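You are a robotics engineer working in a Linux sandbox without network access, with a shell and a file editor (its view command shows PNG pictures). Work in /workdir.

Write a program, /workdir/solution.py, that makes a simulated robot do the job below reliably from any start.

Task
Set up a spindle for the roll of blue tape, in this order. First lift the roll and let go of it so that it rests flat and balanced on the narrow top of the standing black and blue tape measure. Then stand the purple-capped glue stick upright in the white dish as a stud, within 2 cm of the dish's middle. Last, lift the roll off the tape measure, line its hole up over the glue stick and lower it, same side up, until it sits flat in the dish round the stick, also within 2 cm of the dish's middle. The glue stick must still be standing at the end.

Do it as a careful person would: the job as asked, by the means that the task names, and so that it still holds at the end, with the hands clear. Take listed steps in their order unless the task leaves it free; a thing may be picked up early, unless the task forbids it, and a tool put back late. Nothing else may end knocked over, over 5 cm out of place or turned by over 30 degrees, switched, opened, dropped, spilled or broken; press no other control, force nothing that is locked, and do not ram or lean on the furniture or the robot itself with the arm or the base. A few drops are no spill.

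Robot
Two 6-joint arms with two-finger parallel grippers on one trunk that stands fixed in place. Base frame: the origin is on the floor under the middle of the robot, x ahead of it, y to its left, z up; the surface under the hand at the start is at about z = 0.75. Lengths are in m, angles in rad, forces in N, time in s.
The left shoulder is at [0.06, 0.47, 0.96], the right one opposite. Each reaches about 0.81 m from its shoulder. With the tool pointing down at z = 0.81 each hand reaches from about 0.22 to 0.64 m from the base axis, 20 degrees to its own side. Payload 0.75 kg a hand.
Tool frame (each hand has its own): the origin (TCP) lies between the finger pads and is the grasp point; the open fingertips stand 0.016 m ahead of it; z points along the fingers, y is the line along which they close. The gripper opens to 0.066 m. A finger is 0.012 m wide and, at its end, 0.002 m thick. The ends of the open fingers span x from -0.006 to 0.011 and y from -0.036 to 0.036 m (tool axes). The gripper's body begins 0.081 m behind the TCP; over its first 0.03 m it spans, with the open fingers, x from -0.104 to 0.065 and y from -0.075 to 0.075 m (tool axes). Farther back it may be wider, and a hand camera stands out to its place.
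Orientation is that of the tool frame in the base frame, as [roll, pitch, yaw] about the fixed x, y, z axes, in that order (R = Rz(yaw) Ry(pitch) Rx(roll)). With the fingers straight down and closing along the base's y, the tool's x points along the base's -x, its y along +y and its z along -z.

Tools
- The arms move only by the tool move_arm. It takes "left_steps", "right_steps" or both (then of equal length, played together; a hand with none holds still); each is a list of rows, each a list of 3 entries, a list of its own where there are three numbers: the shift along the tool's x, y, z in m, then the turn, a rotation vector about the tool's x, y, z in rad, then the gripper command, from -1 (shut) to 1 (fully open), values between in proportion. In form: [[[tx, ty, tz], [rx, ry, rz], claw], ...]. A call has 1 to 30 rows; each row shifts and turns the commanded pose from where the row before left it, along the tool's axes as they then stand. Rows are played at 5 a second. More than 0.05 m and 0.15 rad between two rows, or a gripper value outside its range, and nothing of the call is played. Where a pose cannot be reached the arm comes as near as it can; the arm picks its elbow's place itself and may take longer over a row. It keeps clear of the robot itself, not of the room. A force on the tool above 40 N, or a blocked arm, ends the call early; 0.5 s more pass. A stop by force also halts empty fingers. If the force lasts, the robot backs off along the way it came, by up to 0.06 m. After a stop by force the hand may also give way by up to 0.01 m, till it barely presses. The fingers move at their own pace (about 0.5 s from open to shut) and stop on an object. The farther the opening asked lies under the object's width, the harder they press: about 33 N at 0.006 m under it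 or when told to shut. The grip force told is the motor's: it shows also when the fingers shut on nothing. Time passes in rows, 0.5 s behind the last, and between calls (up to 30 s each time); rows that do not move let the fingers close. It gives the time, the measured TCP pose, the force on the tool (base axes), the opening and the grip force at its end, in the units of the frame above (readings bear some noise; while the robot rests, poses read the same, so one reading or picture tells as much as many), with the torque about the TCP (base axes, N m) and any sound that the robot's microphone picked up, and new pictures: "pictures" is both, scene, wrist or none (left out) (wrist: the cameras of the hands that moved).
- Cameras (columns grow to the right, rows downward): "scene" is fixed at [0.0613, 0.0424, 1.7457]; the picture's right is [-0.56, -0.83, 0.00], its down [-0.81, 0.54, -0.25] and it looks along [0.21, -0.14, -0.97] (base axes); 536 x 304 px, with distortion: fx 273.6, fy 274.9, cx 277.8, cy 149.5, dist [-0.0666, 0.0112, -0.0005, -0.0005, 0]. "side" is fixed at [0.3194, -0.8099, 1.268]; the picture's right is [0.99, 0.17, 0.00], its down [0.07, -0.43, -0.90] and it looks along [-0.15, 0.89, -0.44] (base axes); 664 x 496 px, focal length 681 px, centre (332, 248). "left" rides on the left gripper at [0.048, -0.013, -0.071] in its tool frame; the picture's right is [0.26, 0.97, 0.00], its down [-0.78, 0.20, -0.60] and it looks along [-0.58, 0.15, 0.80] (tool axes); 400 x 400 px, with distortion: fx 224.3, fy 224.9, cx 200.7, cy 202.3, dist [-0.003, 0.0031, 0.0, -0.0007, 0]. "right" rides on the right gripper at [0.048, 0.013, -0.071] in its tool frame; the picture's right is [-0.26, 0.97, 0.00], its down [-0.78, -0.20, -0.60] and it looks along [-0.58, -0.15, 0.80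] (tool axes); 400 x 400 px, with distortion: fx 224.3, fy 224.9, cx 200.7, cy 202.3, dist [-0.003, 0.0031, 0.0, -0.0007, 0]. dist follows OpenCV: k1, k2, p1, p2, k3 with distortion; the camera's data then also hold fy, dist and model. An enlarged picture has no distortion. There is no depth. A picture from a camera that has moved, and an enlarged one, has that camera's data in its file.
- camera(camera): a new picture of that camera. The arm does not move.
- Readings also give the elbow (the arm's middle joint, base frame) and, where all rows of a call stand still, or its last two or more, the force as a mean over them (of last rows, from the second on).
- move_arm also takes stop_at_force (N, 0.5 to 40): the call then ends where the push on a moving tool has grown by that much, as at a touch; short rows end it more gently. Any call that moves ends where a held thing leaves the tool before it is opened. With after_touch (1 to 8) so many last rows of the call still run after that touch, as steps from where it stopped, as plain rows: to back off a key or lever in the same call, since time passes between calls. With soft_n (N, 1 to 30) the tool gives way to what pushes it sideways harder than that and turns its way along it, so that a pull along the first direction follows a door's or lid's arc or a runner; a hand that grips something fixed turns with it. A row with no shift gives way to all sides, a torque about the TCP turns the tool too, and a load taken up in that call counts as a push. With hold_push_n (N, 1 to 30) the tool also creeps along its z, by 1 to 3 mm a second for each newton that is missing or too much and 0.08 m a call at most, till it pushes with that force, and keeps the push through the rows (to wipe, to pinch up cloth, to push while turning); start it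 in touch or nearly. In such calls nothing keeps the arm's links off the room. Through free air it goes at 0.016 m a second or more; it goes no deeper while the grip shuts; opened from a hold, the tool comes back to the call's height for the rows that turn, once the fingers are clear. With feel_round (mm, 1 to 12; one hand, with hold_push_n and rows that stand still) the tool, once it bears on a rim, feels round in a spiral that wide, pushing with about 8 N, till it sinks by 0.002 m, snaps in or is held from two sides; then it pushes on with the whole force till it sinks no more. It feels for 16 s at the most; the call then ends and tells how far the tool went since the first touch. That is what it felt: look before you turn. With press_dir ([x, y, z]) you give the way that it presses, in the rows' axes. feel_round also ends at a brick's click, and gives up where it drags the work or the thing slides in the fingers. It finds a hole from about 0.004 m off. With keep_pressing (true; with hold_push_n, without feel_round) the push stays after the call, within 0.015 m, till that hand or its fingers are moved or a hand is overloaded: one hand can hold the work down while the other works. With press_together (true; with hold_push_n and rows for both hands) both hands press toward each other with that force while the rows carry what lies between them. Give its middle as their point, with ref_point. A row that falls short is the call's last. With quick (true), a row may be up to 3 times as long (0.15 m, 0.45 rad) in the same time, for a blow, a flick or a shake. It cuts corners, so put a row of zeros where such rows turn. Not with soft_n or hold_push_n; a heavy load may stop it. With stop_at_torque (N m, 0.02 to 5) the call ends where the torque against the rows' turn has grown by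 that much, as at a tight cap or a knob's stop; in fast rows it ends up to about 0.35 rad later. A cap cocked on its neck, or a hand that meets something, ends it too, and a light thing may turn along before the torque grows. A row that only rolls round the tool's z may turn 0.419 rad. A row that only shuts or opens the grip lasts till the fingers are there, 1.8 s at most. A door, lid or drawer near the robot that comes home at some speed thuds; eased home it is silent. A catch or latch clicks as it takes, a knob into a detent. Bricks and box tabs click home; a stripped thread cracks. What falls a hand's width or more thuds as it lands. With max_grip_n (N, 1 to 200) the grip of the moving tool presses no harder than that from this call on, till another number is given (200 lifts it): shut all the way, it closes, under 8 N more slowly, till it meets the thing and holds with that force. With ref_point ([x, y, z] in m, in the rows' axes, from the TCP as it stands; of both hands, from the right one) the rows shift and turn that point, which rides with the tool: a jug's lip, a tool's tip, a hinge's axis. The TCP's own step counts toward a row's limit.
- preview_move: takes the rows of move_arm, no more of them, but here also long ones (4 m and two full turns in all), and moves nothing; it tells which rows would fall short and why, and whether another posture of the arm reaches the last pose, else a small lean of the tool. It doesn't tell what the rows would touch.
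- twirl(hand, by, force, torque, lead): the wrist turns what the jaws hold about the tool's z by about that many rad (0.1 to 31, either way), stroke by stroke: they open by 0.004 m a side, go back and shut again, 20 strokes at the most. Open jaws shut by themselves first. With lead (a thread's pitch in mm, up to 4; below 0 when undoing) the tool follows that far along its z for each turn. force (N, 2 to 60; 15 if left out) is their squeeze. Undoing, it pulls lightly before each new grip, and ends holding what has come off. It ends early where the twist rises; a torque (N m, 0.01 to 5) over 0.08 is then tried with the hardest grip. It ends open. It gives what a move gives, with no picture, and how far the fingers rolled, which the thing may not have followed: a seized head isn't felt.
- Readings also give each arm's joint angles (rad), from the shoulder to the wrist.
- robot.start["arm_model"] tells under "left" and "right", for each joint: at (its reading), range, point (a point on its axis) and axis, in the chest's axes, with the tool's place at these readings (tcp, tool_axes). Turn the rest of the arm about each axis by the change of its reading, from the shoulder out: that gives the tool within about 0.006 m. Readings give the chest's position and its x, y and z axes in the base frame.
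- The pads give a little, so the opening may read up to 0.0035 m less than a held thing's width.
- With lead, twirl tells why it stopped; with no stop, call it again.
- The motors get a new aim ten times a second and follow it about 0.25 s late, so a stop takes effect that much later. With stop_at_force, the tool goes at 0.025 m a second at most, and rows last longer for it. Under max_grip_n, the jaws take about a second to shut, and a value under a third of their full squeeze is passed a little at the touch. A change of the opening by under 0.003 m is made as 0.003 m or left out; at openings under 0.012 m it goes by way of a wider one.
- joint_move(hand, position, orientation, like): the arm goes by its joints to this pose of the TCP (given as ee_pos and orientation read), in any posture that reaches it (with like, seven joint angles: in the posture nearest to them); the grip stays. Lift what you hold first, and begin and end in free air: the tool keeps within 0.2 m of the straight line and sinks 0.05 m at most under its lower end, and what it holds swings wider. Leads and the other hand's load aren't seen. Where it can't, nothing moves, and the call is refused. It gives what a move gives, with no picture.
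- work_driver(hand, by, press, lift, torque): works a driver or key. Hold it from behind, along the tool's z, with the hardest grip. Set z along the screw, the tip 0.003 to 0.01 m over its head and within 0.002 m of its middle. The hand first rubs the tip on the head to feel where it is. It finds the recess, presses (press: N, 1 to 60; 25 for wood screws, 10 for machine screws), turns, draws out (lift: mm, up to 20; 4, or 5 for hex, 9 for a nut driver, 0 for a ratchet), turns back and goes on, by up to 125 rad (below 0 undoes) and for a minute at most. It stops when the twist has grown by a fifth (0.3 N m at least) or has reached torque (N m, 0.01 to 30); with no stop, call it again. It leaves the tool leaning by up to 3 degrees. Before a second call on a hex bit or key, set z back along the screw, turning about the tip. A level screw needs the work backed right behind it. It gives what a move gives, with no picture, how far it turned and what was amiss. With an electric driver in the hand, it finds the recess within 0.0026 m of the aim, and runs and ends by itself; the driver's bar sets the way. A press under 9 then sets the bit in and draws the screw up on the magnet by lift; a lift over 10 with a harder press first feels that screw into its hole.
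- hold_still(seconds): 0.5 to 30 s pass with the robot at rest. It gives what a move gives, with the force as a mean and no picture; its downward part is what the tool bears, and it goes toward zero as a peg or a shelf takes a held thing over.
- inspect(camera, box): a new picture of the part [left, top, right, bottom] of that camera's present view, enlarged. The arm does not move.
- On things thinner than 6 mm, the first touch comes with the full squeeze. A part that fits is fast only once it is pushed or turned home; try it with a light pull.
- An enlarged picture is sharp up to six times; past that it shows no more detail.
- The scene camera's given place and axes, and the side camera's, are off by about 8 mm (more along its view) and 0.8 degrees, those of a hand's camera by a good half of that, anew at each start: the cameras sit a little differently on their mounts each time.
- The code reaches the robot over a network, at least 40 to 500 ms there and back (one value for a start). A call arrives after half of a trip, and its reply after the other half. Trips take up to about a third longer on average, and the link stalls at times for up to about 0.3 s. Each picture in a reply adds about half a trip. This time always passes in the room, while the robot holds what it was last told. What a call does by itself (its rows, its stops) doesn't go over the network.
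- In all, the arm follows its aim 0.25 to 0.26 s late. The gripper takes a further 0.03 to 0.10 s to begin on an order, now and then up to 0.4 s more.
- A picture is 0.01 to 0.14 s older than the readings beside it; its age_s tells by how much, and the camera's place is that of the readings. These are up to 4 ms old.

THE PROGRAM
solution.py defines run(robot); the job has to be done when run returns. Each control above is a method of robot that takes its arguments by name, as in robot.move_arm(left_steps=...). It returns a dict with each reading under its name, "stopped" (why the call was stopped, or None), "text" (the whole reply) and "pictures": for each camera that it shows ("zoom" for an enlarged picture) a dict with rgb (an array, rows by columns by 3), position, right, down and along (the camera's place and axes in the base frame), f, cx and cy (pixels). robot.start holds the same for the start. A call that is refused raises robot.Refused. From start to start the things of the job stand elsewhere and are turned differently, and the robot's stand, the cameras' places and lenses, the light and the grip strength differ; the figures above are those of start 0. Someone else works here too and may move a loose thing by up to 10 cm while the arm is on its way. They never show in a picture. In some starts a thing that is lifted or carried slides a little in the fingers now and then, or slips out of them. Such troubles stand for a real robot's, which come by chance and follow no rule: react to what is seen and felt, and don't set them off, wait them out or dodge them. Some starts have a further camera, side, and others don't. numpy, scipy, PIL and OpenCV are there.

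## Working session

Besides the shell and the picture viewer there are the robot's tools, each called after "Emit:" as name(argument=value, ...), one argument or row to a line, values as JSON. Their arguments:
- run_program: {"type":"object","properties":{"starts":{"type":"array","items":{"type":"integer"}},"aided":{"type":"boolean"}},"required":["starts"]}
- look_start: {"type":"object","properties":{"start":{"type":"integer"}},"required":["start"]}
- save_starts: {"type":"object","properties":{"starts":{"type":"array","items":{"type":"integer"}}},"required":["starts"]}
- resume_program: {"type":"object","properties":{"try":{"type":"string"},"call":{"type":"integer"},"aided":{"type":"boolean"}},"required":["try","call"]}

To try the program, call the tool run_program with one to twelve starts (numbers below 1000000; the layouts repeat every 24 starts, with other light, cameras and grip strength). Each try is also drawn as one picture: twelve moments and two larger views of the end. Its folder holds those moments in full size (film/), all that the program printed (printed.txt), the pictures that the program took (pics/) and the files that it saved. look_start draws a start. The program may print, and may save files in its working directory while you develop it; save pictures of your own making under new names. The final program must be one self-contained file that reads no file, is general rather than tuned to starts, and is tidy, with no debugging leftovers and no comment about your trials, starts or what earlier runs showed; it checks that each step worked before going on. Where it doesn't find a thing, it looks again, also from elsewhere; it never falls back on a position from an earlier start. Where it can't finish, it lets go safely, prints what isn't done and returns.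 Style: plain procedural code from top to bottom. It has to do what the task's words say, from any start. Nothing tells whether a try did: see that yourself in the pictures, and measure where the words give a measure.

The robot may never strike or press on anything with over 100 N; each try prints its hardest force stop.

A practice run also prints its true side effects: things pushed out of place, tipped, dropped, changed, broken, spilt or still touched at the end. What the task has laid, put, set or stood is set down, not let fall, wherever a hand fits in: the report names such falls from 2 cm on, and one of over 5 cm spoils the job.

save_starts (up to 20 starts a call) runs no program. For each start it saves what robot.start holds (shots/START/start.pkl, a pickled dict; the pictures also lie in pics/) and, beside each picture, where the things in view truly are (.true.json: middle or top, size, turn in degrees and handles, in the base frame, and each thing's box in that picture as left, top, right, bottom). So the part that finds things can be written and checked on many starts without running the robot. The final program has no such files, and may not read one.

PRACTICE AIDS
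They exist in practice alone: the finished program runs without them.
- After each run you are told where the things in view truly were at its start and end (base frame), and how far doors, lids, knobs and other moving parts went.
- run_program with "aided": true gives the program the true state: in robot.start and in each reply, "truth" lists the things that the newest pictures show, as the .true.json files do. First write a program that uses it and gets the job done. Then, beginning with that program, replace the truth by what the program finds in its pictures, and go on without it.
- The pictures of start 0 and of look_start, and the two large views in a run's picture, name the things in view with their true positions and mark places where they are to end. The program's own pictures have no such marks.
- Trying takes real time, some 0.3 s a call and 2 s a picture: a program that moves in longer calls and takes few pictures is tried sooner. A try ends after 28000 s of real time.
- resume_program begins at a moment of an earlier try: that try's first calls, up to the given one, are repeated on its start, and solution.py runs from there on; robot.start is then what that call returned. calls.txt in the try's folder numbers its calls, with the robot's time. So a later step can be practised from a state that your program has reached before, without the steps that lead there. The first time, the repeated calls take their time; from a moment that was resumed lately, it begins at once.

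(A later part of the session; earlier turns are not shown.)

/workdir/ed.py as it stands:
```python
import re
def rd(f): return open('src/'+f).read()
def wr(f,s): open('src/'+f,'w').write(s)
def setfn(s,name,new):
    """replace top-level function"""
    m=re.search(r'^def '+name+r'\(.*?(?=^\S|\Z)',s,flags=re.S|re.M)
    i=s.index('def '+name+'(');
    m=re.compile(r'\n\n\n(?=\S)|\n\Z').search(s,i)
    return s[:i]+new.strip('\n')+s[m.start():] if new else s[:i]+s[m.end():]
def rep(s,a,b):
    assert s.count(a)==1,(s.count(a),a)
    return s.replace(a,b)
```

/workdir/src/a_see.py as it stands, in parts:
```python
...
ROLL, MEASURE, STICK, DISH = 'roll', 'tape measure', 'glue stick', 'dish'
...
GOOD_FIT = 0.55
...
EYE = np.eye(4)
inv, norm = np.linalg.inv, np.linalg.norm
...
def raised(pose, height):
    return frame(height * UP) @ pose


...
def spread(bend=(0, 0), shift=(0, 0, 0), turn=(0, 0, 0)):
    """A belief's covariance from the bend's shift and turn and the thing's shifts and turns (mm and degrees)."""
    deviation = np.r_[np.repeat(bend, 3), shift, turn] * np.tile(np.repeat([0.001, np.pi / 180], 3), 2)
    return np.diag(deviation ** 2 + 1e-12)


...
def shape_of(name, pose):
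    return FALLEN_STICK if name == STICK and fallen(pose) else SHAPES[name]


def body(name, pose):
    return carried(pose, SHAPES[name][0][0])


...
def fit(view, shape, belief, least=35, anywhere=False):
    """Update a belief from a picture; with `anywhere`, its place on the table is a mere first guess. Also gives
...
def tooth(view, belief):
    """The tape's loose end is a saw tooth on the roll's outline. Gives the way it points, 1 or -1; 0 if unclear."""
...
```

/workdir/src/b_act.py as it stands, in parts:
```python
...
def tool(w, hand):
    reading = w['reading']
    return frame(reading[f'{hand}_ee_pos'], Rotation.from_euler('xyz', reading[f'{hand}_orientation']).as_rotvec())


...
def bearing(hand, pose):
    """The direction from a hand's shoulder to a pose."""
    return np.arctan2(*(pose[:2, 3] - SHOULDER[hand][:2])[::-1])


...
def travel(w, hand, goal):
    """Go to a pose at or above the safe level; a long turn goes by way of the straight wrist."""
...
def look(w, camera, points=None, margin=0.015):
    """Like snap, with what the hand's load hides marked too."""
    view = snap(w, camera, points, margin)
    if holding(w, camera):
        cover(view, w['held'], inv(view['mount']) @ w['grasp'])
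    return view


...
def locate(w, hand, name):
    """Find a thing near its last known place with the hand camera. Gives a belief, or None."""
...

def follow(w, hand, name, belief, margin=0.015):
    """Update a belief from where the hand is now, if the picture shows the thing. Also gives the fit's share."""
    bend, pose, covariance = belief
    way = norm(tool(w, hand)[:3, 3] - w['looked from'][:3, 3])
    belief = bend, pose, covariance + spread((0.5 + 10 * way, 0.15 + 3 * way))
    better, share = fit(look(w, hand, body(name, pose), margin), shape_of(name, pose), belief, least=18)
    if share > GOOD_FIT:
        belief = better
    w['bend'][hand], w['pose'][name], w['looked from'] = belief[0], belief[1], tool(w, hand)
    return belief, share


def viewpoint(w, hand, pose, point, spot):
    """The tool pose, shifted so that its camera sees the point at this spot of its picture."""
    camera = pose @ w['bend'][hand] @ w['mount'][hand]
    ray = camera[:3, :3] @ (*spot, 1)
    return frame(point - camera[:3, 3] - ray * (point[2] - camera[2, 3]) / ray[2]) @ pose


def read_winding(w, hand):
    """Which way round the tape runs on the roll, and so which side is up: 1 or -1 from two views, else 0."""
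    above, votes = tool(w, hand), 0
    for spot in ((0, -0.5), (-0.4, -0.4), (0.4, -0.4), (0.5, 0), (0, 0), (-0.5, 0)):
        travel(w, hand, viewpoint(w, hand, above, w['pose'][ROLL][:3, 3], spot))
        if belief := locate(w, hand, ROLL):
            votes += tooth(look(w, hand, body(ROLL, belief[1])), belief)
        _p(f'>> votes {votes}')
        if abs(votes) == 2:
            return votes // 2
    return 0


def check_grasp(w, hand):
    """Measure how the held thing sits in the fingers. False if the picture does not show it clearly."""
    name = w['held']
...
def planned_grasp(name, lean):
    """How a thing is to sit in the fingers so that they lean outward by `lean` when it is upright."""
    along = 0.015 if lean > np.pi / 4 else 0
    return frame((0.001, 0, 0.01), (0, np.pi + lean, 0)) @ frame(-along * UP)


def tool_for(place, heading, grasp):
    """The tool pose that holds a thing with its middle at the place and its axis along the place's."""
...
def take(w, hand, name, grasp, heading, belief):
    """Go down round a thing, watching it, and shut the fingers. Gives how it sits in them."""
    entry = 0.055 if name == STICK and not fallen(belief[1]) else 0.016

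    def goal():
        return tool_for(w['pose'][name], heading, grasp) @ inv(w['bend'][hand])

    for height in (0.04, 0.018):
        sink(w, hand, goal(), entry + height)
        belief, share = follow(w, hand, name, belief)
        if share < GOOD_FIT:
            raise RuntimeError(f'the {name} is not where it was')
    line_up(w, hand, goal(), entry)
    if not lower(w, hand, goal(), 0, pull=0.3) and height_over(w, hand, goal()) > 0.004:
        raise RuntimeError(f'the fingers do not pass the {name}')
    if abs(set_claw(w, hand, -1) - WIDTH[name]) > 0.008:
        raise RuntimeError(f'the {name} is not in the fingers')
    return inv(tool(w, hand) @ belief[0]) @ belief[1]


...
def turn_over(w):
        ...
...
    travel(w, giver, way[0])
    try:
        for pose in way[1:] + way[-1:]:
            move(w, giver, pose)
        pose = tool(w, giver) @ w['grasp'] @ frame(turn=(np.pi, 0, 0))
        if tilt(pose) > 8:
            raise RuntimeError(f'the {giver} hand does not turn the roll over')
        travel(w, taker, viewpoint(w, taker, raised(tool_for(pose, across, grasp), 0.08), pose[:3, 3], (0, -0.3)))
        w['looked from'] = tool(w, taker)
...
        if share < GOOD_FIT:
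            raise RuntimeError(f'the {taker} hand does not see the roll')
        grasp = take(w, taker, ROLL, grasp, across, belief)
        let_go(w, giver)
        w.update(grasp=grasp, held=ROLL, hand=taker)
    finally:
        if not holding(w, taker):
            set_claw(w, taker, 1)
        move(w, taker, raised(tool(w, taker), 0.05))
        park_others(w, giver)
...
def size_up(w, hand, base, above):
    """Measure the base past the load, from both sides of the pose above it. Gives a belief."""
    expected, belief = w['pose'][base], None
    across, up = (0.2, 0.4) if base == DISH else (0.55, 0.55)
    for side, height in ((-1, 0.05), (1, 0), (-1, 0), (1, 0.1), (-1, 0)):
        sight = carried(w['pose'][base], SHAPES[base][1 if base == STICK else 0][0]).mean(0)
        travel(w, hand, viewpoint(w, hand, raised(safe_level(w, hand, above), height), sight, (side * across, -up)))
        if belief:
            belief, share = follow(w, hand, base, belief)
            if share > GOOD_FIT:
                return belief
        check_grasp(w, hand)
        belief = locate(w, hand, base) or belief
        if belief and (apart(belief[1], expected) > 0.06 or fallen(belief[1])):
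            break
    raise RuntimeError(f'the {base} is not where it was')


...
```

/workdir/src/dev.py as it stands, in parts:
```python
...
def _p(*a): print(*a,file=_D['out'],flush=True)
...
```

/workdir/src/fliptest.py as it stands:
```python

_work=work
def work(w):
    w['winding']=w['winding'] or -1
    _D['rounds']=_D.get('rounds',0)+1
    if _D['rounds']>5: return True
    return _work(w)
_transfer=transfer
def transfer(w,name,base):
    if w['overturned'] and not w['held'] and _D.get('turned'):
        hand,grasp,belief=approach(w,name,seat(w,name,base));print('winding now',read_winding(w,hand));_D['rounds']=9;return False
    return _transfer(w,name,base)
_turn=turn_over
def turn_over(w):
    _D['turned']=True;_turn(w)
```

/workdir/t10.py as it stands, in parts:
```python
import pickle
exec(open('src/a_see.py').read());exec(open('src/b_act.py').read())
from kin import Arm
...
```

View /workdir/v/a.png

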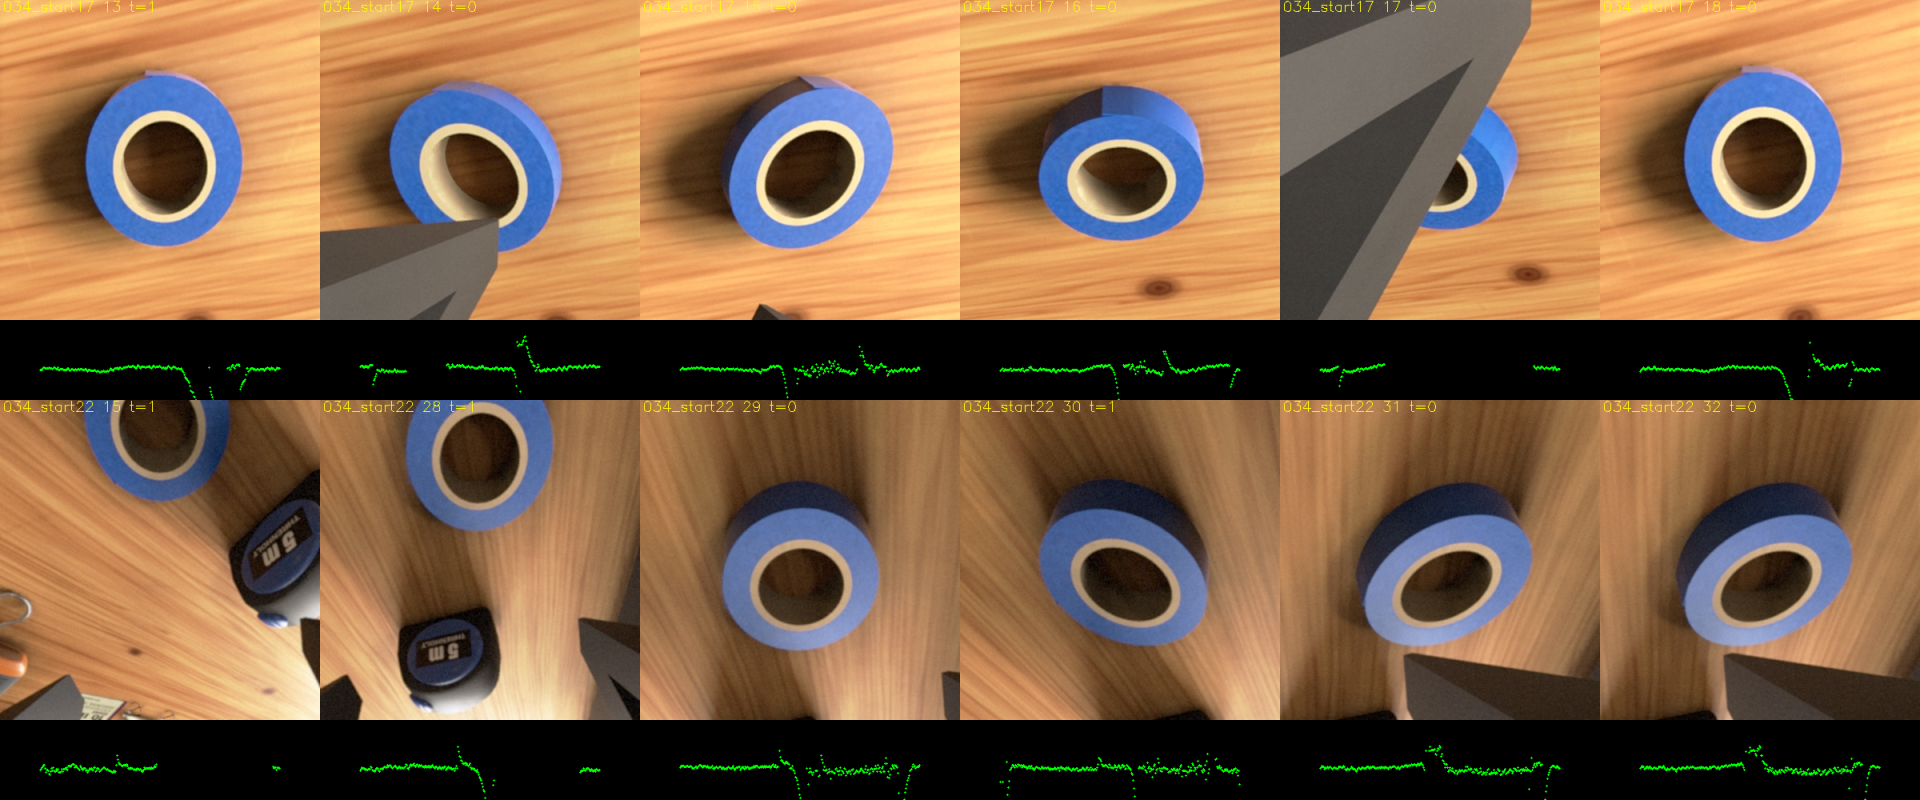

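```bash
cd /workdir && python3 - <<'EOF'
exec(open('ed.py').read())
s=rd('b_act.py')
s=setfn(s,'follow','''
def follow(w, hand, name, belief, margin=0.015):
    """Update a belief from where the hand is now. Also gives whether the picture showed the thing. A close fit is
    asked for where only the play in the joints could explain its place."""
    bend, pose, covariance = belief
    way = norm(tool(w, hand)[:3, 3] - w['looked from'][:3, 3])
    covariance = covariance + spread((0.5 + 10 * way, 0.15 + 3 * way))
    view = look(w, hand, body(name, pose), margin)
    for play, least, enough in (((0, 0), 18, GOOD_FIT), ((5, 1.5), 35, 0.75)):
        better, share = fit(view, shape_of(name, pose), (bend, pose, covariance + spread(play)), least)
        if share > enough:
            bend, pose, covariance = better
            break
    w['bend'][hand], w['pose'][name], w['looked from'] = bend, pose, tool(w, hand)
    return (bend, pose, covariance), share > enough
''')
s=setfn(s,'read_winding','''
def read_winding(w, hand):
    """Which way round the tape runs on the roll, and so which side is up: 1 or -1, or 0 if no view is clear."""
    votes = 0
    for turn in (0, 0.7, 1.5, -0.7, -1.5):
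        pose = w['pose'][ROLL]
        above = raised(tool_for(pose, bearing(hand, pose) + turn, planned_grasp(ROLL, 0)), 0.125)
        travel(w, hand, viewpoint(w, hand, above, pose[:3, 3], (0, -0.55)))
        if belief := locate(w, hand, ROLL):
            votes += tooth(look(w, hand, body(ROLL, belief[1])), belief)
        _p(f'>> votes {votes}')
        if abs(votes) == 2:
            break
    return np.sign(votes)
''')
s=rep(s,'''        belief, share = follow(w, hand, name, belief)
        if share < GOOD_FIT:
''','''        belief, sighted = follow(w, hand, name, belief)
        if not sighted:
''')
s=rep(s,'''        belief, share = follow(w, taker, ROLL, (EYE, pose, spread((8, 2.5), (15, 15, 6), (3, 3, 0))), 0.04)
        if share < GOOD_FIT:
''','''        belief, sighted = follow(w, taker, ROLL, (EYE, pose, spread((8, 2.5), (15, 15, 6), (3, 3, 0))), 0.04)
        if not sighted:
''')
s=rep(s,'''            belief, share = follow(w, hand, base, belief)
            if share > GOOD_FIT:
                return belief
''','''            belief, sighted = follow(w, hand, base, belief)
            if sighted:
                return belief
''')
s=rep(s,'''            belief, share = follow(w, hand, base, belief)
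            sighted = share > GOOD_FIT or (sighted and base == STICK)
''','''            belief, in_sight = follow(w, hand, base, belief)
            sighted = in_sight or (sighted and base == STICK)
''')
s=rep(s,"raised(tool_for(pose, across, grasp), 0.08)","raised(tool_for(pose, across, grasp), 0.11)")
wr('b_act.py',s)
EOF
grep -n "share" src/b_act.py | grep -v "^.*def \|best_share"; cat src/a_see.py src/b_act.py src/dev.py src/fliptest.py > solution.py
```

```text
36:    """One step down that also takes up a share of the sideways miss, the outward part of it by the wrist alone.
184:        belief, share = fit(view, shape, (EYE, EYE, spread(shift=(10, 10, 10), turn=(2, 2, 2))))
187:        if share > 0.88:
228:                belief, share = fit(close, shape, first_belief(w, camera, name, pose), anywhere=True)
282:        better, share = fit(view, shape_of(name, pose), (bend, pose, covariance + spread(play)), least)
283:        if share > enough:
287:    return (bend, pose, covariance), share > enough
316:    belief, share = fit(dict(view, base=EYE), SHAPES[name], (EYE, w['grasp'], spread(shift=(4, 0.5, 4), turn=(1, 8, 0))))
317:    if share > GOOD_FIT:
319:    return share > GOOD_FIT
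327:        belief, share = fit(view, SHAPES[name], (w['bend'][hand], pose, spread((1, 0.3), (6, 6, 3), (4, 4, 0))))
328:        if share < GOOD_FIT:
518:    for share in np.linspace(0, 1, 5):
519:        pose = frame(turn=-side * share * np.pi * frame(turn=heading * UP)[:3, 0]) @ tool_for(EYE, heading, w['grasp'])
520:        way.append(frame((0.25, 0.04 * side, 1.13 - 0.2 * share) - wrist(pose)) @ pose)
```

Emit:
run_program(
  starts=[1,20,17,22],
  aided=true,
)

```text
start 1: the program ran to its end; ended at 315 s after 219 calls; force stops 0; side effects: insulating tape tipped; picture: runs/035_start1/film.png
truly, at the start (base frame, m): insulating tape middle [0.325, -0.122, 0.759], turned -164.0 degrees; tape measure middle [0.42, 0.124, 0.783], turned 1.0 degrees; glue stick middle [0.402, -0.278, 0.798], turned -79.0 degrees; trinket dish middle [0.461, -0.161, 0.762], turned -146.0 degrees; spool of fishing line middle [0.365, -0.478, 0.76], turned -90.0 degrees; scale hook middle [0.531, -0.033, 0.757], turned to -0.1 degrees (shut -100.0, open 100.0); battery lid catch middle [0.586, -0.049, 0.778], turned to -0.0 degrees (shut 0.0, open 30.0); battery lid middle [0.6, -0.035, 0.778], turned to -0.0 degrees (shut 0.0, open 120.0); scale power button middle [0.648, -0.018, 0.78], slid to -0.0 (shut 0.0, open 0.002); scale zero button middle [0.648, -0.035, 0.78], slid to -0.0 (shut 0.0, open 0.002); scale unit button middle [0.648, -0.053, 0.78], slid to -0.0 (shut 0.0, open 0.002); shad lure middle [0.634, 0.181, 0.757], turned -99.0 degrees; fish scale middle [0.655, -0.035, 0.764], turned -91.0 degrees; small link pack middle [0.667, 0.115, 0.754], turned -77.0 degrees; mouse pad middle [0.709, -0.195, 0.751], turned -91.0 degrees; pliers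 middle [0.742, -0.552, 0.758], turned -82.0 degrees
truly, at the end (base frame, m): insulating tape middle [0.267, -0.022, 0.759], turned -170.0 degrees; tape measure middle [0.42, 0.124, 0.783], turned 1.0 degrees; glue stick middle [0.402, -0.278, 0.798], turned -79.0 degrees; trinket dish middle [0.461, -0.161, 0.762], turned -146.0 degrees; spool of fishing line middle [0.365, -0.478, 0.76], turned -90.0 degrees; scale hook middle [0.531, -0.033, 0.757], turned to -0.1 degrees (shut -100.0, open 100.0); battery lid catch middle [0.586, -0.049, 0.778], turned to -0.0 degrees (shut 0.0, open 30.0); battery lid middle [0.6, -0.035, 0.778], turned to -0.0 degrees (shut 0.0, open 120.0); scale zero button middle [0.648, -0.035, 0.78], slid to -0.0 (shut 0.0, open 0.002); scale unit button middle [0.648, -0.053, 0.78], slid to -0.0 (shut 0.0, open 0.002); scale power button middle [0.648, -0.018, 0.78], slid to -0.0 (shut 0.0, open 0.002); fish scale middle [0.655, -0.035, 0.764], turned -91.0 degrees; shad lure middle [0.634, 0.181, 0.757], turned -99.0 degrees; small link pack middle [0.667, 0.115, 0.754], turned -77.0 degrees
truly, parts that move: scale hook turns from -100 (shut) to 100 (open) degrees: -0.1 at the start, -0.1 to -0.1 on the way, -0.1 at the end; battery lid catch turns from 0 (shut) to 30 (open) degrees: -0 at the start, -0 to -0 on the way, -0 at the end; battery lid turns from 0 (shut) to 120 (open) degrees: -0 at the start, -0 to -0 on the way, -0 at the end; scale power button slides from 0 (shut) to 2 (open) mm: -0 at the start, -0 to -0 on the way, -0 at the end; scale zero button slides from 0 (shut) to 2 (open) mm: -0 at the start, -0 to -0 on the way, -0 at the end; scale unit button slides from 0 (shut) to 2 (open) mm: -0 at the start,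 -0 to -0 on the way, -0 at the end; link pack lid turns from 0 (shut) to 170 (open) degrees: -0 at the start, -0 to -0 on the way, -0 at the end; scale ring turns from -100 (shut) to 100 (open) degrees: 15.1 at the start, 15.1 to 15.1 on the way, 15.1 at the end
Setback: the roll is not where it was.
winding now -1
The spindle is set up.
calls 219 fits 57 cpu 8

start 20: the program ran to its end; ended at 241 s after 222 calls; force stops 0; side effects: insulating tape tipped; picture: runs/035_start20/film.png
truly, at the start (base frame, m): insulating tape middle [0.337, 0.263, 0.759], turned 156.0 degrees; tape measure middle [0.441, 0.218, 0.783], turned 166.0 degrees; glue stick middle [0.307, -0.167, 0.798], turned -116.0 degrees; trinket dish middle [0.328, 0.094, 0.762], turned -62.0 degrees; scale hook middle [0.531, 0.017, 0.757], turned to -0.1 degrees (shut -100.0, open 100.0); battery lid middle [0.6, 0.015, 0.778], turned to -0.0 degrees (shut 0.0, open 120.0); shad lure middle [0.634, 0.231, 0.757], turned -99.0 degrees
truly, at the end (base frame, m): 
truly, parts that move: scale hook turns from -100 (shut) to 100 (open) degrees: -0.1 at the start, -0.1 to -0.1 on the way, -0.1 at the end; battery lid turns from 0 (shut) to 120 (open) degrees: -0 at the start, -0 to -0 on the way, -0 at the end; link pack lid turns from 0 (shut) to 170 (open) degrees: -0 at the start, -0 to -0 on the way, -0 at the end; scale power button slides from 0 (shut) to 2 (open) mm: -0 at the start, -0 to -0 on the way, -0 at the end; scale zero button slides from 0 (shut) to 2 (open) mm: -0 at the start, -0 to -0 on the way, -0 at the end; scale unit button slides from 0 (shut) to 2 (open) mm: -0 at the start, -0 to -0 on the way, -0 at the end; scale ring turns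 from -100 (shut) to 100 (open) degrees: 15.1 at the start, 15.1 to 15.1 on the way, 15.1 at the end; battery lid catch turns from 0 (shut) to 30 (open) degrees: -0 at the start, -0 to -0 on the way, -0 at the end
Setback: the fingers do not pass the roll.
winding now -1
The spindle is set up.
calls 222 fits 78 cpu 12

start 17: the program ran to its end; ended at 201 s after 175 calls; force stops 0; side effects: insulating tape tipped; picture: runs/035_start17/film.png
truly, at the start (base frame, m): insulating tape middle [0.392, 0.302, 0.759], turned -89.0 degrees; tape measure middle [0.251, 0.345, 0.783], turned 146.0 degrees; glue stick middle [0.317, -0.047, 0.798], turned -19.0 degrees; trinket dish middle [0.373, 0.09, 0.762], turned 75.0 degrees; scale hook middle [0.531, 0.017, 0.757], turned to -0.1 degrees (shut -100.0, open 100.0); battery lid middle [0.6, 0.016, 0.778], turned to -0.0 degrees (shut 0.0, open 120.0); spool of fishing line middle [0.365, -0.26, 0.76], turned -90.0 degrees; scale unit button middle [0.648, -0.002, 0.78], slid to -0.0 (shut 0.0, open 0.002); scale zero button middle [0.648, 0.015, 0.78], slid to -0.0 (shut 0.0, open 0.002); scale power button middle [0.649, 0.033, 0.78], slid to -0.0 (shut 0.0, open 0.002); fish scale middle [0.655, 0.015, 0.764], turned -91.0 degrees; charging cord middle [0.61, 0.565, 0.755]; lamp shade middle [0.764, 0.499, 0.999], turned to -0.0 degrees (shut -35.0, open 50.0); shad lure middle [0.634, 0.231, 0.757], turned -99.0 degrees; earphone lead middle [0.692, 0.426, 0.751]; earbud middle [0.685, 0.537, 0.756], turned 125.0 degrees
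truly, at the end (base frame, m): insulating tape middle [0.275, 0.06, 0.759], turned 72.0 degrees; tape measure middle [0.251, 0.345, 0.783], turned 146.0 degrees; glue stick middle [0.317, -0.047, 0.798], turned -19.0 degrees; trinket dish middle [0.373, 0.09, 0.762], turned 75.0 degrees; scale hook middle [0.531, 0.017, 0.757], turned to -0.1 degrees (shut -100.0, open 100.0); battery lid middle [0.6, 0.016, 0.778], turned to -0.0 degrees (shut 0.0, open 120.0); spool of fishing line middle [0.365, -0.26, 0.76], turned -90.0 degrees; fish scale middle [0.655, 0.015, 0.764], turned -91.0 degrees; shad lure middle [0.634, 0.231, 0.757], turned -99.0 degrees; small link pack middle [0.667, 0.166, 0.754], turned -77.0 degrees; link pack lid middle [0.703, 0.171, 0.76], turned to -0.0 degrees (shut 0.0, open 170.0)
truly, parts that move: scale hook turns from -100 (shut) to 100 (open) degrees: -0.1 at the start, -0.1 to -0.1 on the way, -0.1 at the end; battery lid turns from 0 (shut) to 120 (open) degrees: -0 at the start, -0 to -0 on the way, -0 at the end; scale unit button slides from 0 (shut) to 2 (open) mm: -0 at the start, -0 to -0 on the way, -0 at the end; scale zero button slides from 0 (shut) to 2 (open) mm: -0 at the start, -0 to -0 on the way, -0 at the end; scale power button slides from 0 (shut) to 2 (open) mm: -0 at the start, -0 to -0 on the way, -0 at the end; lamp shade turns from -35 (shut) to 50 (open) degrees: -0 at the start, -0 to -0 on the way, -0 at the end; link pack lid turns from 0 (shut) to 170 (open) degrees: -0 at the start, -0 to -0 on the way, -0 at the end; scale ring turns from -100 (shut) to 100 (open) degrees: 15.1 at the start, 15.1 to 15.1 on the way, 15.1 at the end
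winding now -1
The spindle is set up.
calls 175 fits 42 cpu 6

start 22: the program ran to its end; ended at 221 s after 176 calls; force stops 0; side effects: insulating tape tipped; picture: runs/035_start22/film.png
truly, at the start (base frame, m): insulating tape middle [0.308, -0.036, 0.759], turned 88.0 degrees; tape measure middle [0.297, 0.061, 0.783], turned 6.0 degrees; glue stick middle [0.391, -0.448, 0.798], turned 24.0 degrees; trinket dish middle [0.284, -0.357, 0.762], turned -111.0 degrees; scale hook middle [0.481, -0.033, 0.757], turned to -0.1 degrees (shut -100.0, open 100.0); spool of fishing line middle [0.315, -0.561, 0.76], turned -90.0 degrees; battery lid catch middle [0.536, -0.049, 0.778], turned to -0.0 degrees (shut 0.0, open 30.0); battery lid middle [0.55, -0.035, 0.778], turned to -0.0 degrees (shut 0.0, open 120.0); scale unit button middle [0.598, -0.053, 0.78], slid to -0.0 (shut 0.0, open 0.002); scale zero button middle [0.598, -0.035, 0.78], slid to -0.0 (shut 0.0, open 0.002); scale power button middle [0.598, -0.018, 0.78], slid to -0.0 (shut 0.0, open 0.002); fish scale middle [0.605, -0.035, 0.764], turned -91.0 degrees; treble hook middle [0.558, 0.146, 0.757], turned 175.0 degrees; pliers middle [0.692, -0.552, 0.758], turned -82.0 degrees; shad lure middle [0.584, 0.181, 0.757], turned -99.0 degrees; small link pack middle [0.617, 0.115, 0.754], turned -77.0 degrees
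truly, at the end (base frame, m): 
truly, parts that move: scale hook turns from -100 (shut) to 100 (open) degrees: -0.1 at the start, -0.1 to -0.1 on the way, -0.1 at the end; battery lid catch turns from 0 (shut) to 30 (open) degrees: -0 at the start, -0 to -0 on the way, -0 at the end; battery lid turns from 0 (shut) to 120 (open) degrees: -0 at the start, -0 to -0 on the way, -0 at the end; scale unit button slides from 0 (shut) to 2 (open) mm: -0 at the start, -0 to -0 on the way, -0 at the end; scale zero button slides from 0 (shut) to 2 (open) mm: -0 at the start, -0 to -0 on the way, -0 at the end; scale power button slides from 0 (shut) to 2 (open) mm: -0 at the start, -0 to -0 on the way, -0 at the end; link pack lid turns from 0 (shut) to 170 (open) degrees: -0 at the start, -0 to -0 on the way, -0 at the end; scale ring turns from -100 (shut) to 100 (open) degrees: 15.1 at the start, 15.1 to 15.1 on the way, 15.1 at the end
winding now -1
The spindle is set up.
calls 176 fits 42 cpu 6
```

```bash
cd /workdir && for s in 1 20 17 22; do echo == $s; awk '/ turn_over /{f=1} f' runs/035_start$s/dev.txt | sed -n 6,30p | grep "follow\|sink\|line_up" | cut -c1-120 | head -9; done; grep -h "votes\|roll by" runs/035_*/dev.txt | tr -d '\n' | sed 's/>> votes//g; s/>> roll by [a-z]* cost [0-9.]* lean [0-9]*/|/g'
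```

```text
== 1
  fit36 c124 follow roll q=0.79 pose [ 331.5   75.9 1124.6] tilt 3.2 rel [-56.4   9.1 144.1] d [-31.5  -6.    2.7] bend 
c125 t179 sink l at [ 332.6   70.9 1219.1] err [ 1.6 -2.7  0.8] rot [ 0.5 -0.  -0.4] gap 65.9 F [-22.8  -0.6 -20.9]
c126 t181 sink l at [ 339.3   66.8 1185.3] err [  8.8   0.5 -13.8] rot [-0.3  1.8 -0.2] gap 65.9 F [26.1  0.2 18.2]
  fit37 c127 follow roll q=0.86 pose [ 331.8   75.3 1124.8] tilt 3.2 rel [24.1  1.4 48.5] d [-1.  -0.4 -0.5] bend [8.8 0
c128 t183 sink l at [ 335.    73.1 1175.7] err [0.1 0.6 0.8] rot [-0.2 -0.   0.2] gap 65.9 F [22.7 -0.5 14.9]
  fit38 c129 follow roll q=0.84 pose [ 332.4   74.3 1124. ] tilt 2.5 rel [14.7  2.1 41.8] d [0.6 0.7 0.4] bend [ 7.6 -1.
c130 t185 line_up short -0.1 l at [ 334.6   74.  1174.1] err [-0.4 -0.6 33.8] rot [-0.1 -0.  -0.1] gap 65.9 F [23.1  0.1
c131 t186 line_up short -0.4 l at [ 335.1   73.8 1172.2] err [ 0.1 -0.3 31.9] rot [-0.1 -0.   0.1] gap 65.9 F [23.6  0.5
c149 t228 sink l at [273.7 -26.1 871.1] err [ 4.6 -1.9  3.7] rot [-0.2 -0.6 -0.6] gap 58.9 F [ 2.4 -0.3  5.3]
== 20
  fit51 c129 follow roll q=0.84 pose [ 341.   -92.6 1118.7] tilt 2.3 rel [-53.1 -21.2 158.6] d [-15.3 -12.6  10.6] bend 
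c130 t138 sink r at [ 343.3  -89.6 1216.5] err [2.2 3.  0.6] rot [-0.2  0.4  0.6] gap 65.9 F [-22.2   1.2 -20.3]
c131 t139 sink r at [ 349.4  -86.3 1181.5] err [  8.5   0.1 -15. ] rot [-0.   1.8  0.4] gap 65.9 F [26.4  0.2 17.1]
  fit52 c132 follow roll q=0.89 pose [ 342.3  -90.1 1119.8] tilt 1.5 rel [26.1  0.5 54.7] d [-2.5  1.4 -2.8] bend [ 4.5 
c133 t140 sink r at [ 346.5  -91.6 1166.5] err [ 0.2 -2.   1.7] rot [ 0.2  0.1 -0. ] gap 65.9 F [22.9 -0.6 13.7]
  fit53 c134 follow roll q=0.90 pose [ 342.6  -89.3 1119.7] tilt 1.4 rel [15.8  0.6 42.9] d [ 0.3 -0.2  0.4] bend [ 3.6 
c135 t142 line_up short -0.5 r at [ 345.4  -91.  1164.5] err [ 0.1 -0.4 34.2] rot [ 0.   0.1 -0.1] gap 65.9 F [23.4 -0.7
c155 t179 sink r at [275.9 -16.6 871.3] err [ 4.4 -0.8  2.7] rot [-0.2 -0.5  0.3] gap 58.9 F [-3.5 -1.1  4.1]
c156 t180 sink r at [272.7 -17.3 852.8] err [2.4 1.8 1.5] rot [ 0.2 -0.6  0.5] gap 58.9 F [ 2.7 -0.1  5.4]
== 17
  fit21 c74 follow roll q=0.80 pose [ 319.3 -104.2 1119.1] tilt 1.5 rel [-17.9 -15.2 145.6] d [20.6 -9.9 -1.6] bend [-4.
c75 t88 sink r at [ 314.4 -107.  1217.9] err [1.8 3.9 0.4] rot [-0.1 -0.1  0.4] gap 65.9 F [-19.8   1.  -19.2]
c76 t90 sink r at [ 321.7 -104.3 1187.7] err [  8.3  -0.5 -10.2] rot [-0.1  1.6  0.4] gap 65.9 F [21.8  1.8 13.9]
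c77 t91 sink r at [ 317.1 -112.5 1181.7] err [-1.1 -1.5  0.5] rot [-0.2  0.1 -0.1] gap 65.9 F [19.2 -0.6 14. ]
  fit22 c78 follow roll q=0.84 pose [ 318.7 -105.8 1118.6] tilt 1.7 rel [24.6  3.3 63.2] d [ 1.5 -0.2  1.1] bend [-5.3  
c79 t92 sink r at [ 316.2 -111.7 1161.8] err [ 0.7 -0.1  0.1] rot [-0.  -0.1 -0.4] gap 65.9 F [19.5  0.2 12.3]
c80 t93 sink r at [ 314.8 -112.  1157. ] err [-0.4  0.8 -0.6] rot [ 0.1  0.  -0.2] gap 65.9 F [20.5  0.6 11.8]
  fit23 c81 follow roll q=0.85 pose [ 317.5 -104.3 1119.2] tilt 0.3 rel [13.1  1.3 41.5] d [-1.1  1.5  0.7] bend [-4.3  
c82 t94 line_up short 0.9 r at [ 315.6 -110.3 1156.4] err [-0.3 -1.3 32.9] rot [ 0.2 -0.5 -0.7] gap 65.9 F [18.5 -0.5 12
== 22
  fit20 c75 follow roll q=0.83 pose [ 312.2   94.3 1121.4] tilt 3.8 rel [-36.5   2.4 141.5] d [ 4.4 -9.6 -7.9] bend [-1.
c76 t96 sink l at [ 305.1   96.3 1218.9] err [ 0.8 -2.3  1.2] rot [-0.   0.8  0.1] gap 66.0 F [-14.5   0.6 -11.2]
c77 t97 sink l at [ 311.7   89.9 1188. ] err [  9.8  -0.3 -10.9] rot [ 0.4  1.  -0.4] gap 66.0 F [17.5 -0.4 13. ]
  fit21 c78 follow roll q=0.97 pose [ 308.9   93.3 1120.6] tilt 3.0 rel [35.7 -5.6 56. ] d [ 1.1 -4.8  0.8] bend [-2.3  
c79 t99 sink l at [ 303.    97.7 1169. ] err [-0.3  1.8  1. ] rot [-0.2  0.   0. ] gap 66.0 F [16.1  0.6 10.4]
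c80 t100 sink l at [ 302.3   96.8 1164.9] err [0.1 0.8 0.3] rot [-0.1 -0.2 -0. ] gap 66.0 F [17.   0.8 10.7]
  fit22 c81 follow roll q=0.80 pose [ 307.2   92.2 1120.2] tilt 2.9 rel [16.9 -0.6 40.1] d [ 0.6  0.  -0.1] bend [-2.8  
c82 t101 line_up short 0.0 l at [ 300.5   97.8 1163.4] err [-1.  -0.2 33.1] rot [ 0.   0.2 -0.1] gap 66.0 F [16.7  1.1  
c101 t141 sink l at [266.9 -95.3 867. ] err [ 1.4 -1.2  1.7] rot [ 0.3  0.4 -0.4] gap 60.4 F [-8.  -0.3  3.6]
| 1 2|| 1 2|| -1 -2| 1 2|| -1 -2| 1 2|| 1 2|| -1 -2| 1 2|| 0 -1 -2
```

```bash
cd /workdir && grep -B20 -A3 -m1 "do not pass" runs/035_start20/dev.txt | cut -c1-200; grep -A22 "lean 25" runs/035_start20/dev.txt | tail -22 | cut -c1-190
```

```text
>> votes 1
c26 t30 travel l at [366.1 272.1 886.8] err [ 2.1 -0.3 -7.7] rot [-0.2  1.2 -0.5] gap 65.9 F [17.5 -0.4 -1.6]
  fit20 c28 search roll q=1.00 pose [341.8 258.4 759.5] tilt 0.0 rel [ 17.2 -11.1 129.3] d [ 0.9 -0.3  0.3] bend [-0.   0.  -0.4] [1.2 2.5 0.5] T[28] [337. 263. 759.] tilt 0 yaw 156.0
>> votes 2
>> roll by left cost 0.87 lean 25
c30 t33 travel l at [340.3 260.8 895.9] err [0.7 1.  1.9] rot [ 0.2 -0.2  0.7] gap 65.9 F [14.4 -0.5 -1.3]
  fit21 c32 search roll q=0.98 pose [336.7 256.7 759.5] tilt 0.0 rel [ 51.   -2.  121.8] d [ 0.1 -0.9 -5.2] bend [2.  0.  3.9] [1.9 2.4 0.2] T[32] [337. 263. 759.] tilt 0 yaw 156.0
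c33 t34 sink l at [337.  258.  885.9] err [ 2.8  1.3 10. ] rot [-0.2 -1.5  0.1] gap 65.9 F [2.2 2.2 7.6]
c34 t36 sink l at [333.6 258.2 865.7] err [-0.  -0.6 -0.2] rot [ 0.1 -0.1  0.1] gap 65.9 F [2.6 1.2 6.7]
c35 t37 sink l at [333.5 258.3 845.4] err [-0.2 -0.6 -0.3] rot [ 0.2 -0.1 -0.1] gap 65.9 F [ 3.4 -0.4  7.2]
c36 t38 sink l at [332.8 258.5 828.4] err [-0.8 -0.8 -1. ] rot [ 0.1  0.1 -0.2] gap 65.9 F [ 1.5 -3.   6.2]
  fit22 c37 follow roll q=0.97 pose [333.7 254.  759.5] tilt 0.2 rel [22.1 -5.3 60.5] d [-0.2 -6.9  0. ] bend [2.9 4.2 3.8] [ 2.8  2.5 -0.7] T[37] [337. 263. 759.] tilt 0 yaw 156.0
c38 t40 sink l at [332.2 252.3 810. ] err [2.3 2.2 1.6] rot [-0.1 -0.2  0.7] gap 65.9 F [ 2.1 -0.5  1.6]
  fit23 c39 follow roll q=0.34 pose [333.5 252.8 759.5] tilt 0.4 rel [19.8 -6.  42.7] d [ 2.2 -4.1  0.5] bend [-0.6  7.9  4.3] [5.1 2.9 2.5] T[39] [337. 263. 759.] tilt 0 yaw 156.0
  fit24 c39 follow roll q=0.98 pose [334.  254.3 759.5] tilt 0.2 rel [20.4 -7.8 41.5] d [ 2.9 -5.9 -0.7] bend [0.6 8.6 4.3] [0.6 1.5 0.3] T[39] [337. 263. 759.] tilt 0 yaw 156.0
c40 t41 line_up short -0.7 l at [325.6 249.7 807.8] err [ 0.8 -0.1 34.7] rot [ 1.9 -0.2 -0.1] gap 65.9 F [ 3.2  0.3 -1.4]
c41 t43 lower short 0.9 l at [325.9 250.7 796.7] err [ 0.4  0.9 23.6] rot [2.  0.  0.5] gap 65.9 F [ 1.6 -0.7  1.3]
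c42 t44 lower short 1.7 l at [326.2 249.3 786.4] err [ 1.5 -0.  13.3] rot [ 1.7 -0.3  0.9] gap 65.9 F [-1.4  1.3  4.4]
c43 t45 lower short 2.4 l at [325.7 247.5 785.3] err [ 2.3 -1.7 12.2] rot [ 1.5 -0.6  0.5] gap 65.9 F [-3.6  2.3  8.4]
c44 t46 lower short 2.6 l at [325.5 246.5 784.4] err [ 2.7 -2.6 11.3] rot [ 1.5 -0.9  0.5] gap 65.9 F [-5.   2.3 11.5]
>> Setback: the fingers do not pass the roll.
c45 t46 rise short -2.3 l at [325.8 246.9 784.6] err [-1.3  0.5  0.2] rot [0.2 0.  0.2] gap 65.9 F [-3.3  1.7  8.9]
c46 t47 rise short -2.0 l at [325.9 247.2 785.1] err [-1.3  0.8  0.7] rot [0.4 0.1 0.1] gap 65.9 F [-3.8 -1.9  7.5]
c47 t48 rise short -2.3 l at [326.  246.8 785.3] err [-0.8  0.6  0.9] rot [ 0.4  0.  -0.2] gap 65.9 F [4.9 1.2 4. ]
c96 t94 lower short 0.2 l at [328.6 246.1 784. ] err [ 1.6  0.5 11.8] rot [ 2.5 -0.9  0.5] gap 65.9 F [1.7 1.2 1.6]
c97 t95 lower short -0.8 l at [327.1 246.5 779.7] err [ 0.2 -0.2  7.5] rot [ 2.4 -0.7  0.2] gap 65.9 F [-0.8 -0.3  2.1]
c98 t95 lower short -0.5 l at [325.6 246.7 775.7] err [-1.1 -1.   3.5] rot [ 2.2 -0.3 -0.1] gap 65.9 F [-1.7 -0.2  3.3]
c99 t96 lower short -0.5 l at [324.9 246.8 773.2] err [-1.7 -1.3  1. ] rot [ 2.1 -0.2  0.1] gap 65.9 F [-2.   0.1  3.6]
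c100 t97 lower short -0.3 l at [324.6 246.7 771.9] err [-1.8 -1.6 -0.3] rot [ 2.1 -0.2 -0.3] gap 65.9 F [-3.4 -0.2  4.4]
  fit49 c102 check_grasp roll q=0.91 pose [ 3.2  0.4 13.3] tilt 152.8 rel [ 3.2  0.4 13.3] d [ 2.4 -1.1  2.8] bend [-0.  0. -0.] [-0. -0.  0.] T[102] [344. 256. 760.] tilt 1 yaw 155.0
c103 t100 rise short -3.1 l at [325.1 247.  771.3] err [-2.3  0.8 -0.6] rot [0.  0.3 0.3] gap 60.8 F [-1.9 -0.3  2.5]
c104 t100 rise short -2.0 l at [324.8 248.  771.8] err [-3.2  1.4 -0.1] rot [0.2 0.7 0.7] gap 60.8 F [-0.8  0.6  0. ]
c105 t101 rise short -1.7 l at [325.7 245.9 772.6] err [-0.9  0.3  0.7] rot [0.2 0.  0.4] gap 60.8 F [ 2.   1.3 -0.2]
c106 t102 rise short -2.6 l at [325.3 246.8 772.5] err [-1.6  0.8  0.6] rot [0.3 0.3 0.3] gap 60.8 F [ 2.3  0.2 -4.8]
--
>> roll by left cost 1.40 lean 25
c212 t235 travel l at [258.7  -4.9 889.8] err [-4.5  4.2 -4.2] rot [0.6 0.8 0.5] gap 65.9 F [-18.8  -2.1  -0.5]
  fit75 c214 search roll q=0.98 pose [283.3 -29.  759.5] tilt 0.1 rel [ 34.6  18.2 124.6] d [-0.4  1.5  2. ] bend [-1.6 16.8  2. ] [4.3 0.8 3. ] T[194] [272. -15. 759.] tilt 180 yaw 160.0
c215 t238 travel l at [293.4 -49.1 893.8] err [ 2.7 -0.8 -0.7] rot [-0.3 -0.1 -0.5] gap 65.9 F [-31.9   0.6  -4.5]
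  fit76 c217 search roll q=0.99 pose [284.3 -23.9 759.5] tilt 0.0 rel [ 24.9  -6.2 136.2] d [ 1.4 -0.5  3.1] bend [-1.6 16.7 -0.9] [4.1 1.1 2.9] T[194] [272. -15. 759.] tilt 180 yaw 160.0
>> votes -1
c219 t241 travel l at [301.  -31.4 875.2] err [ -0.9  -2.2 -19.3] rot [ 0.1  2.1 -0.5] gap 65.9 F [35.2 -0.3  1.2]
  fit77 c221 search roll q=0.99 pose [280.7 -16.8 759.5] tilt 0.0 rel [ 19.4  -8.9 118.7] d [-1.3  0.8 -0.1] bend [-1.6 16.7 -0.9] [3.7 1.4 2.8] T[194] [272. -15. 759.] tilt 180 yaw 160.0
>> votes -2
>> winding now -1
>> The spindle is set up.
```

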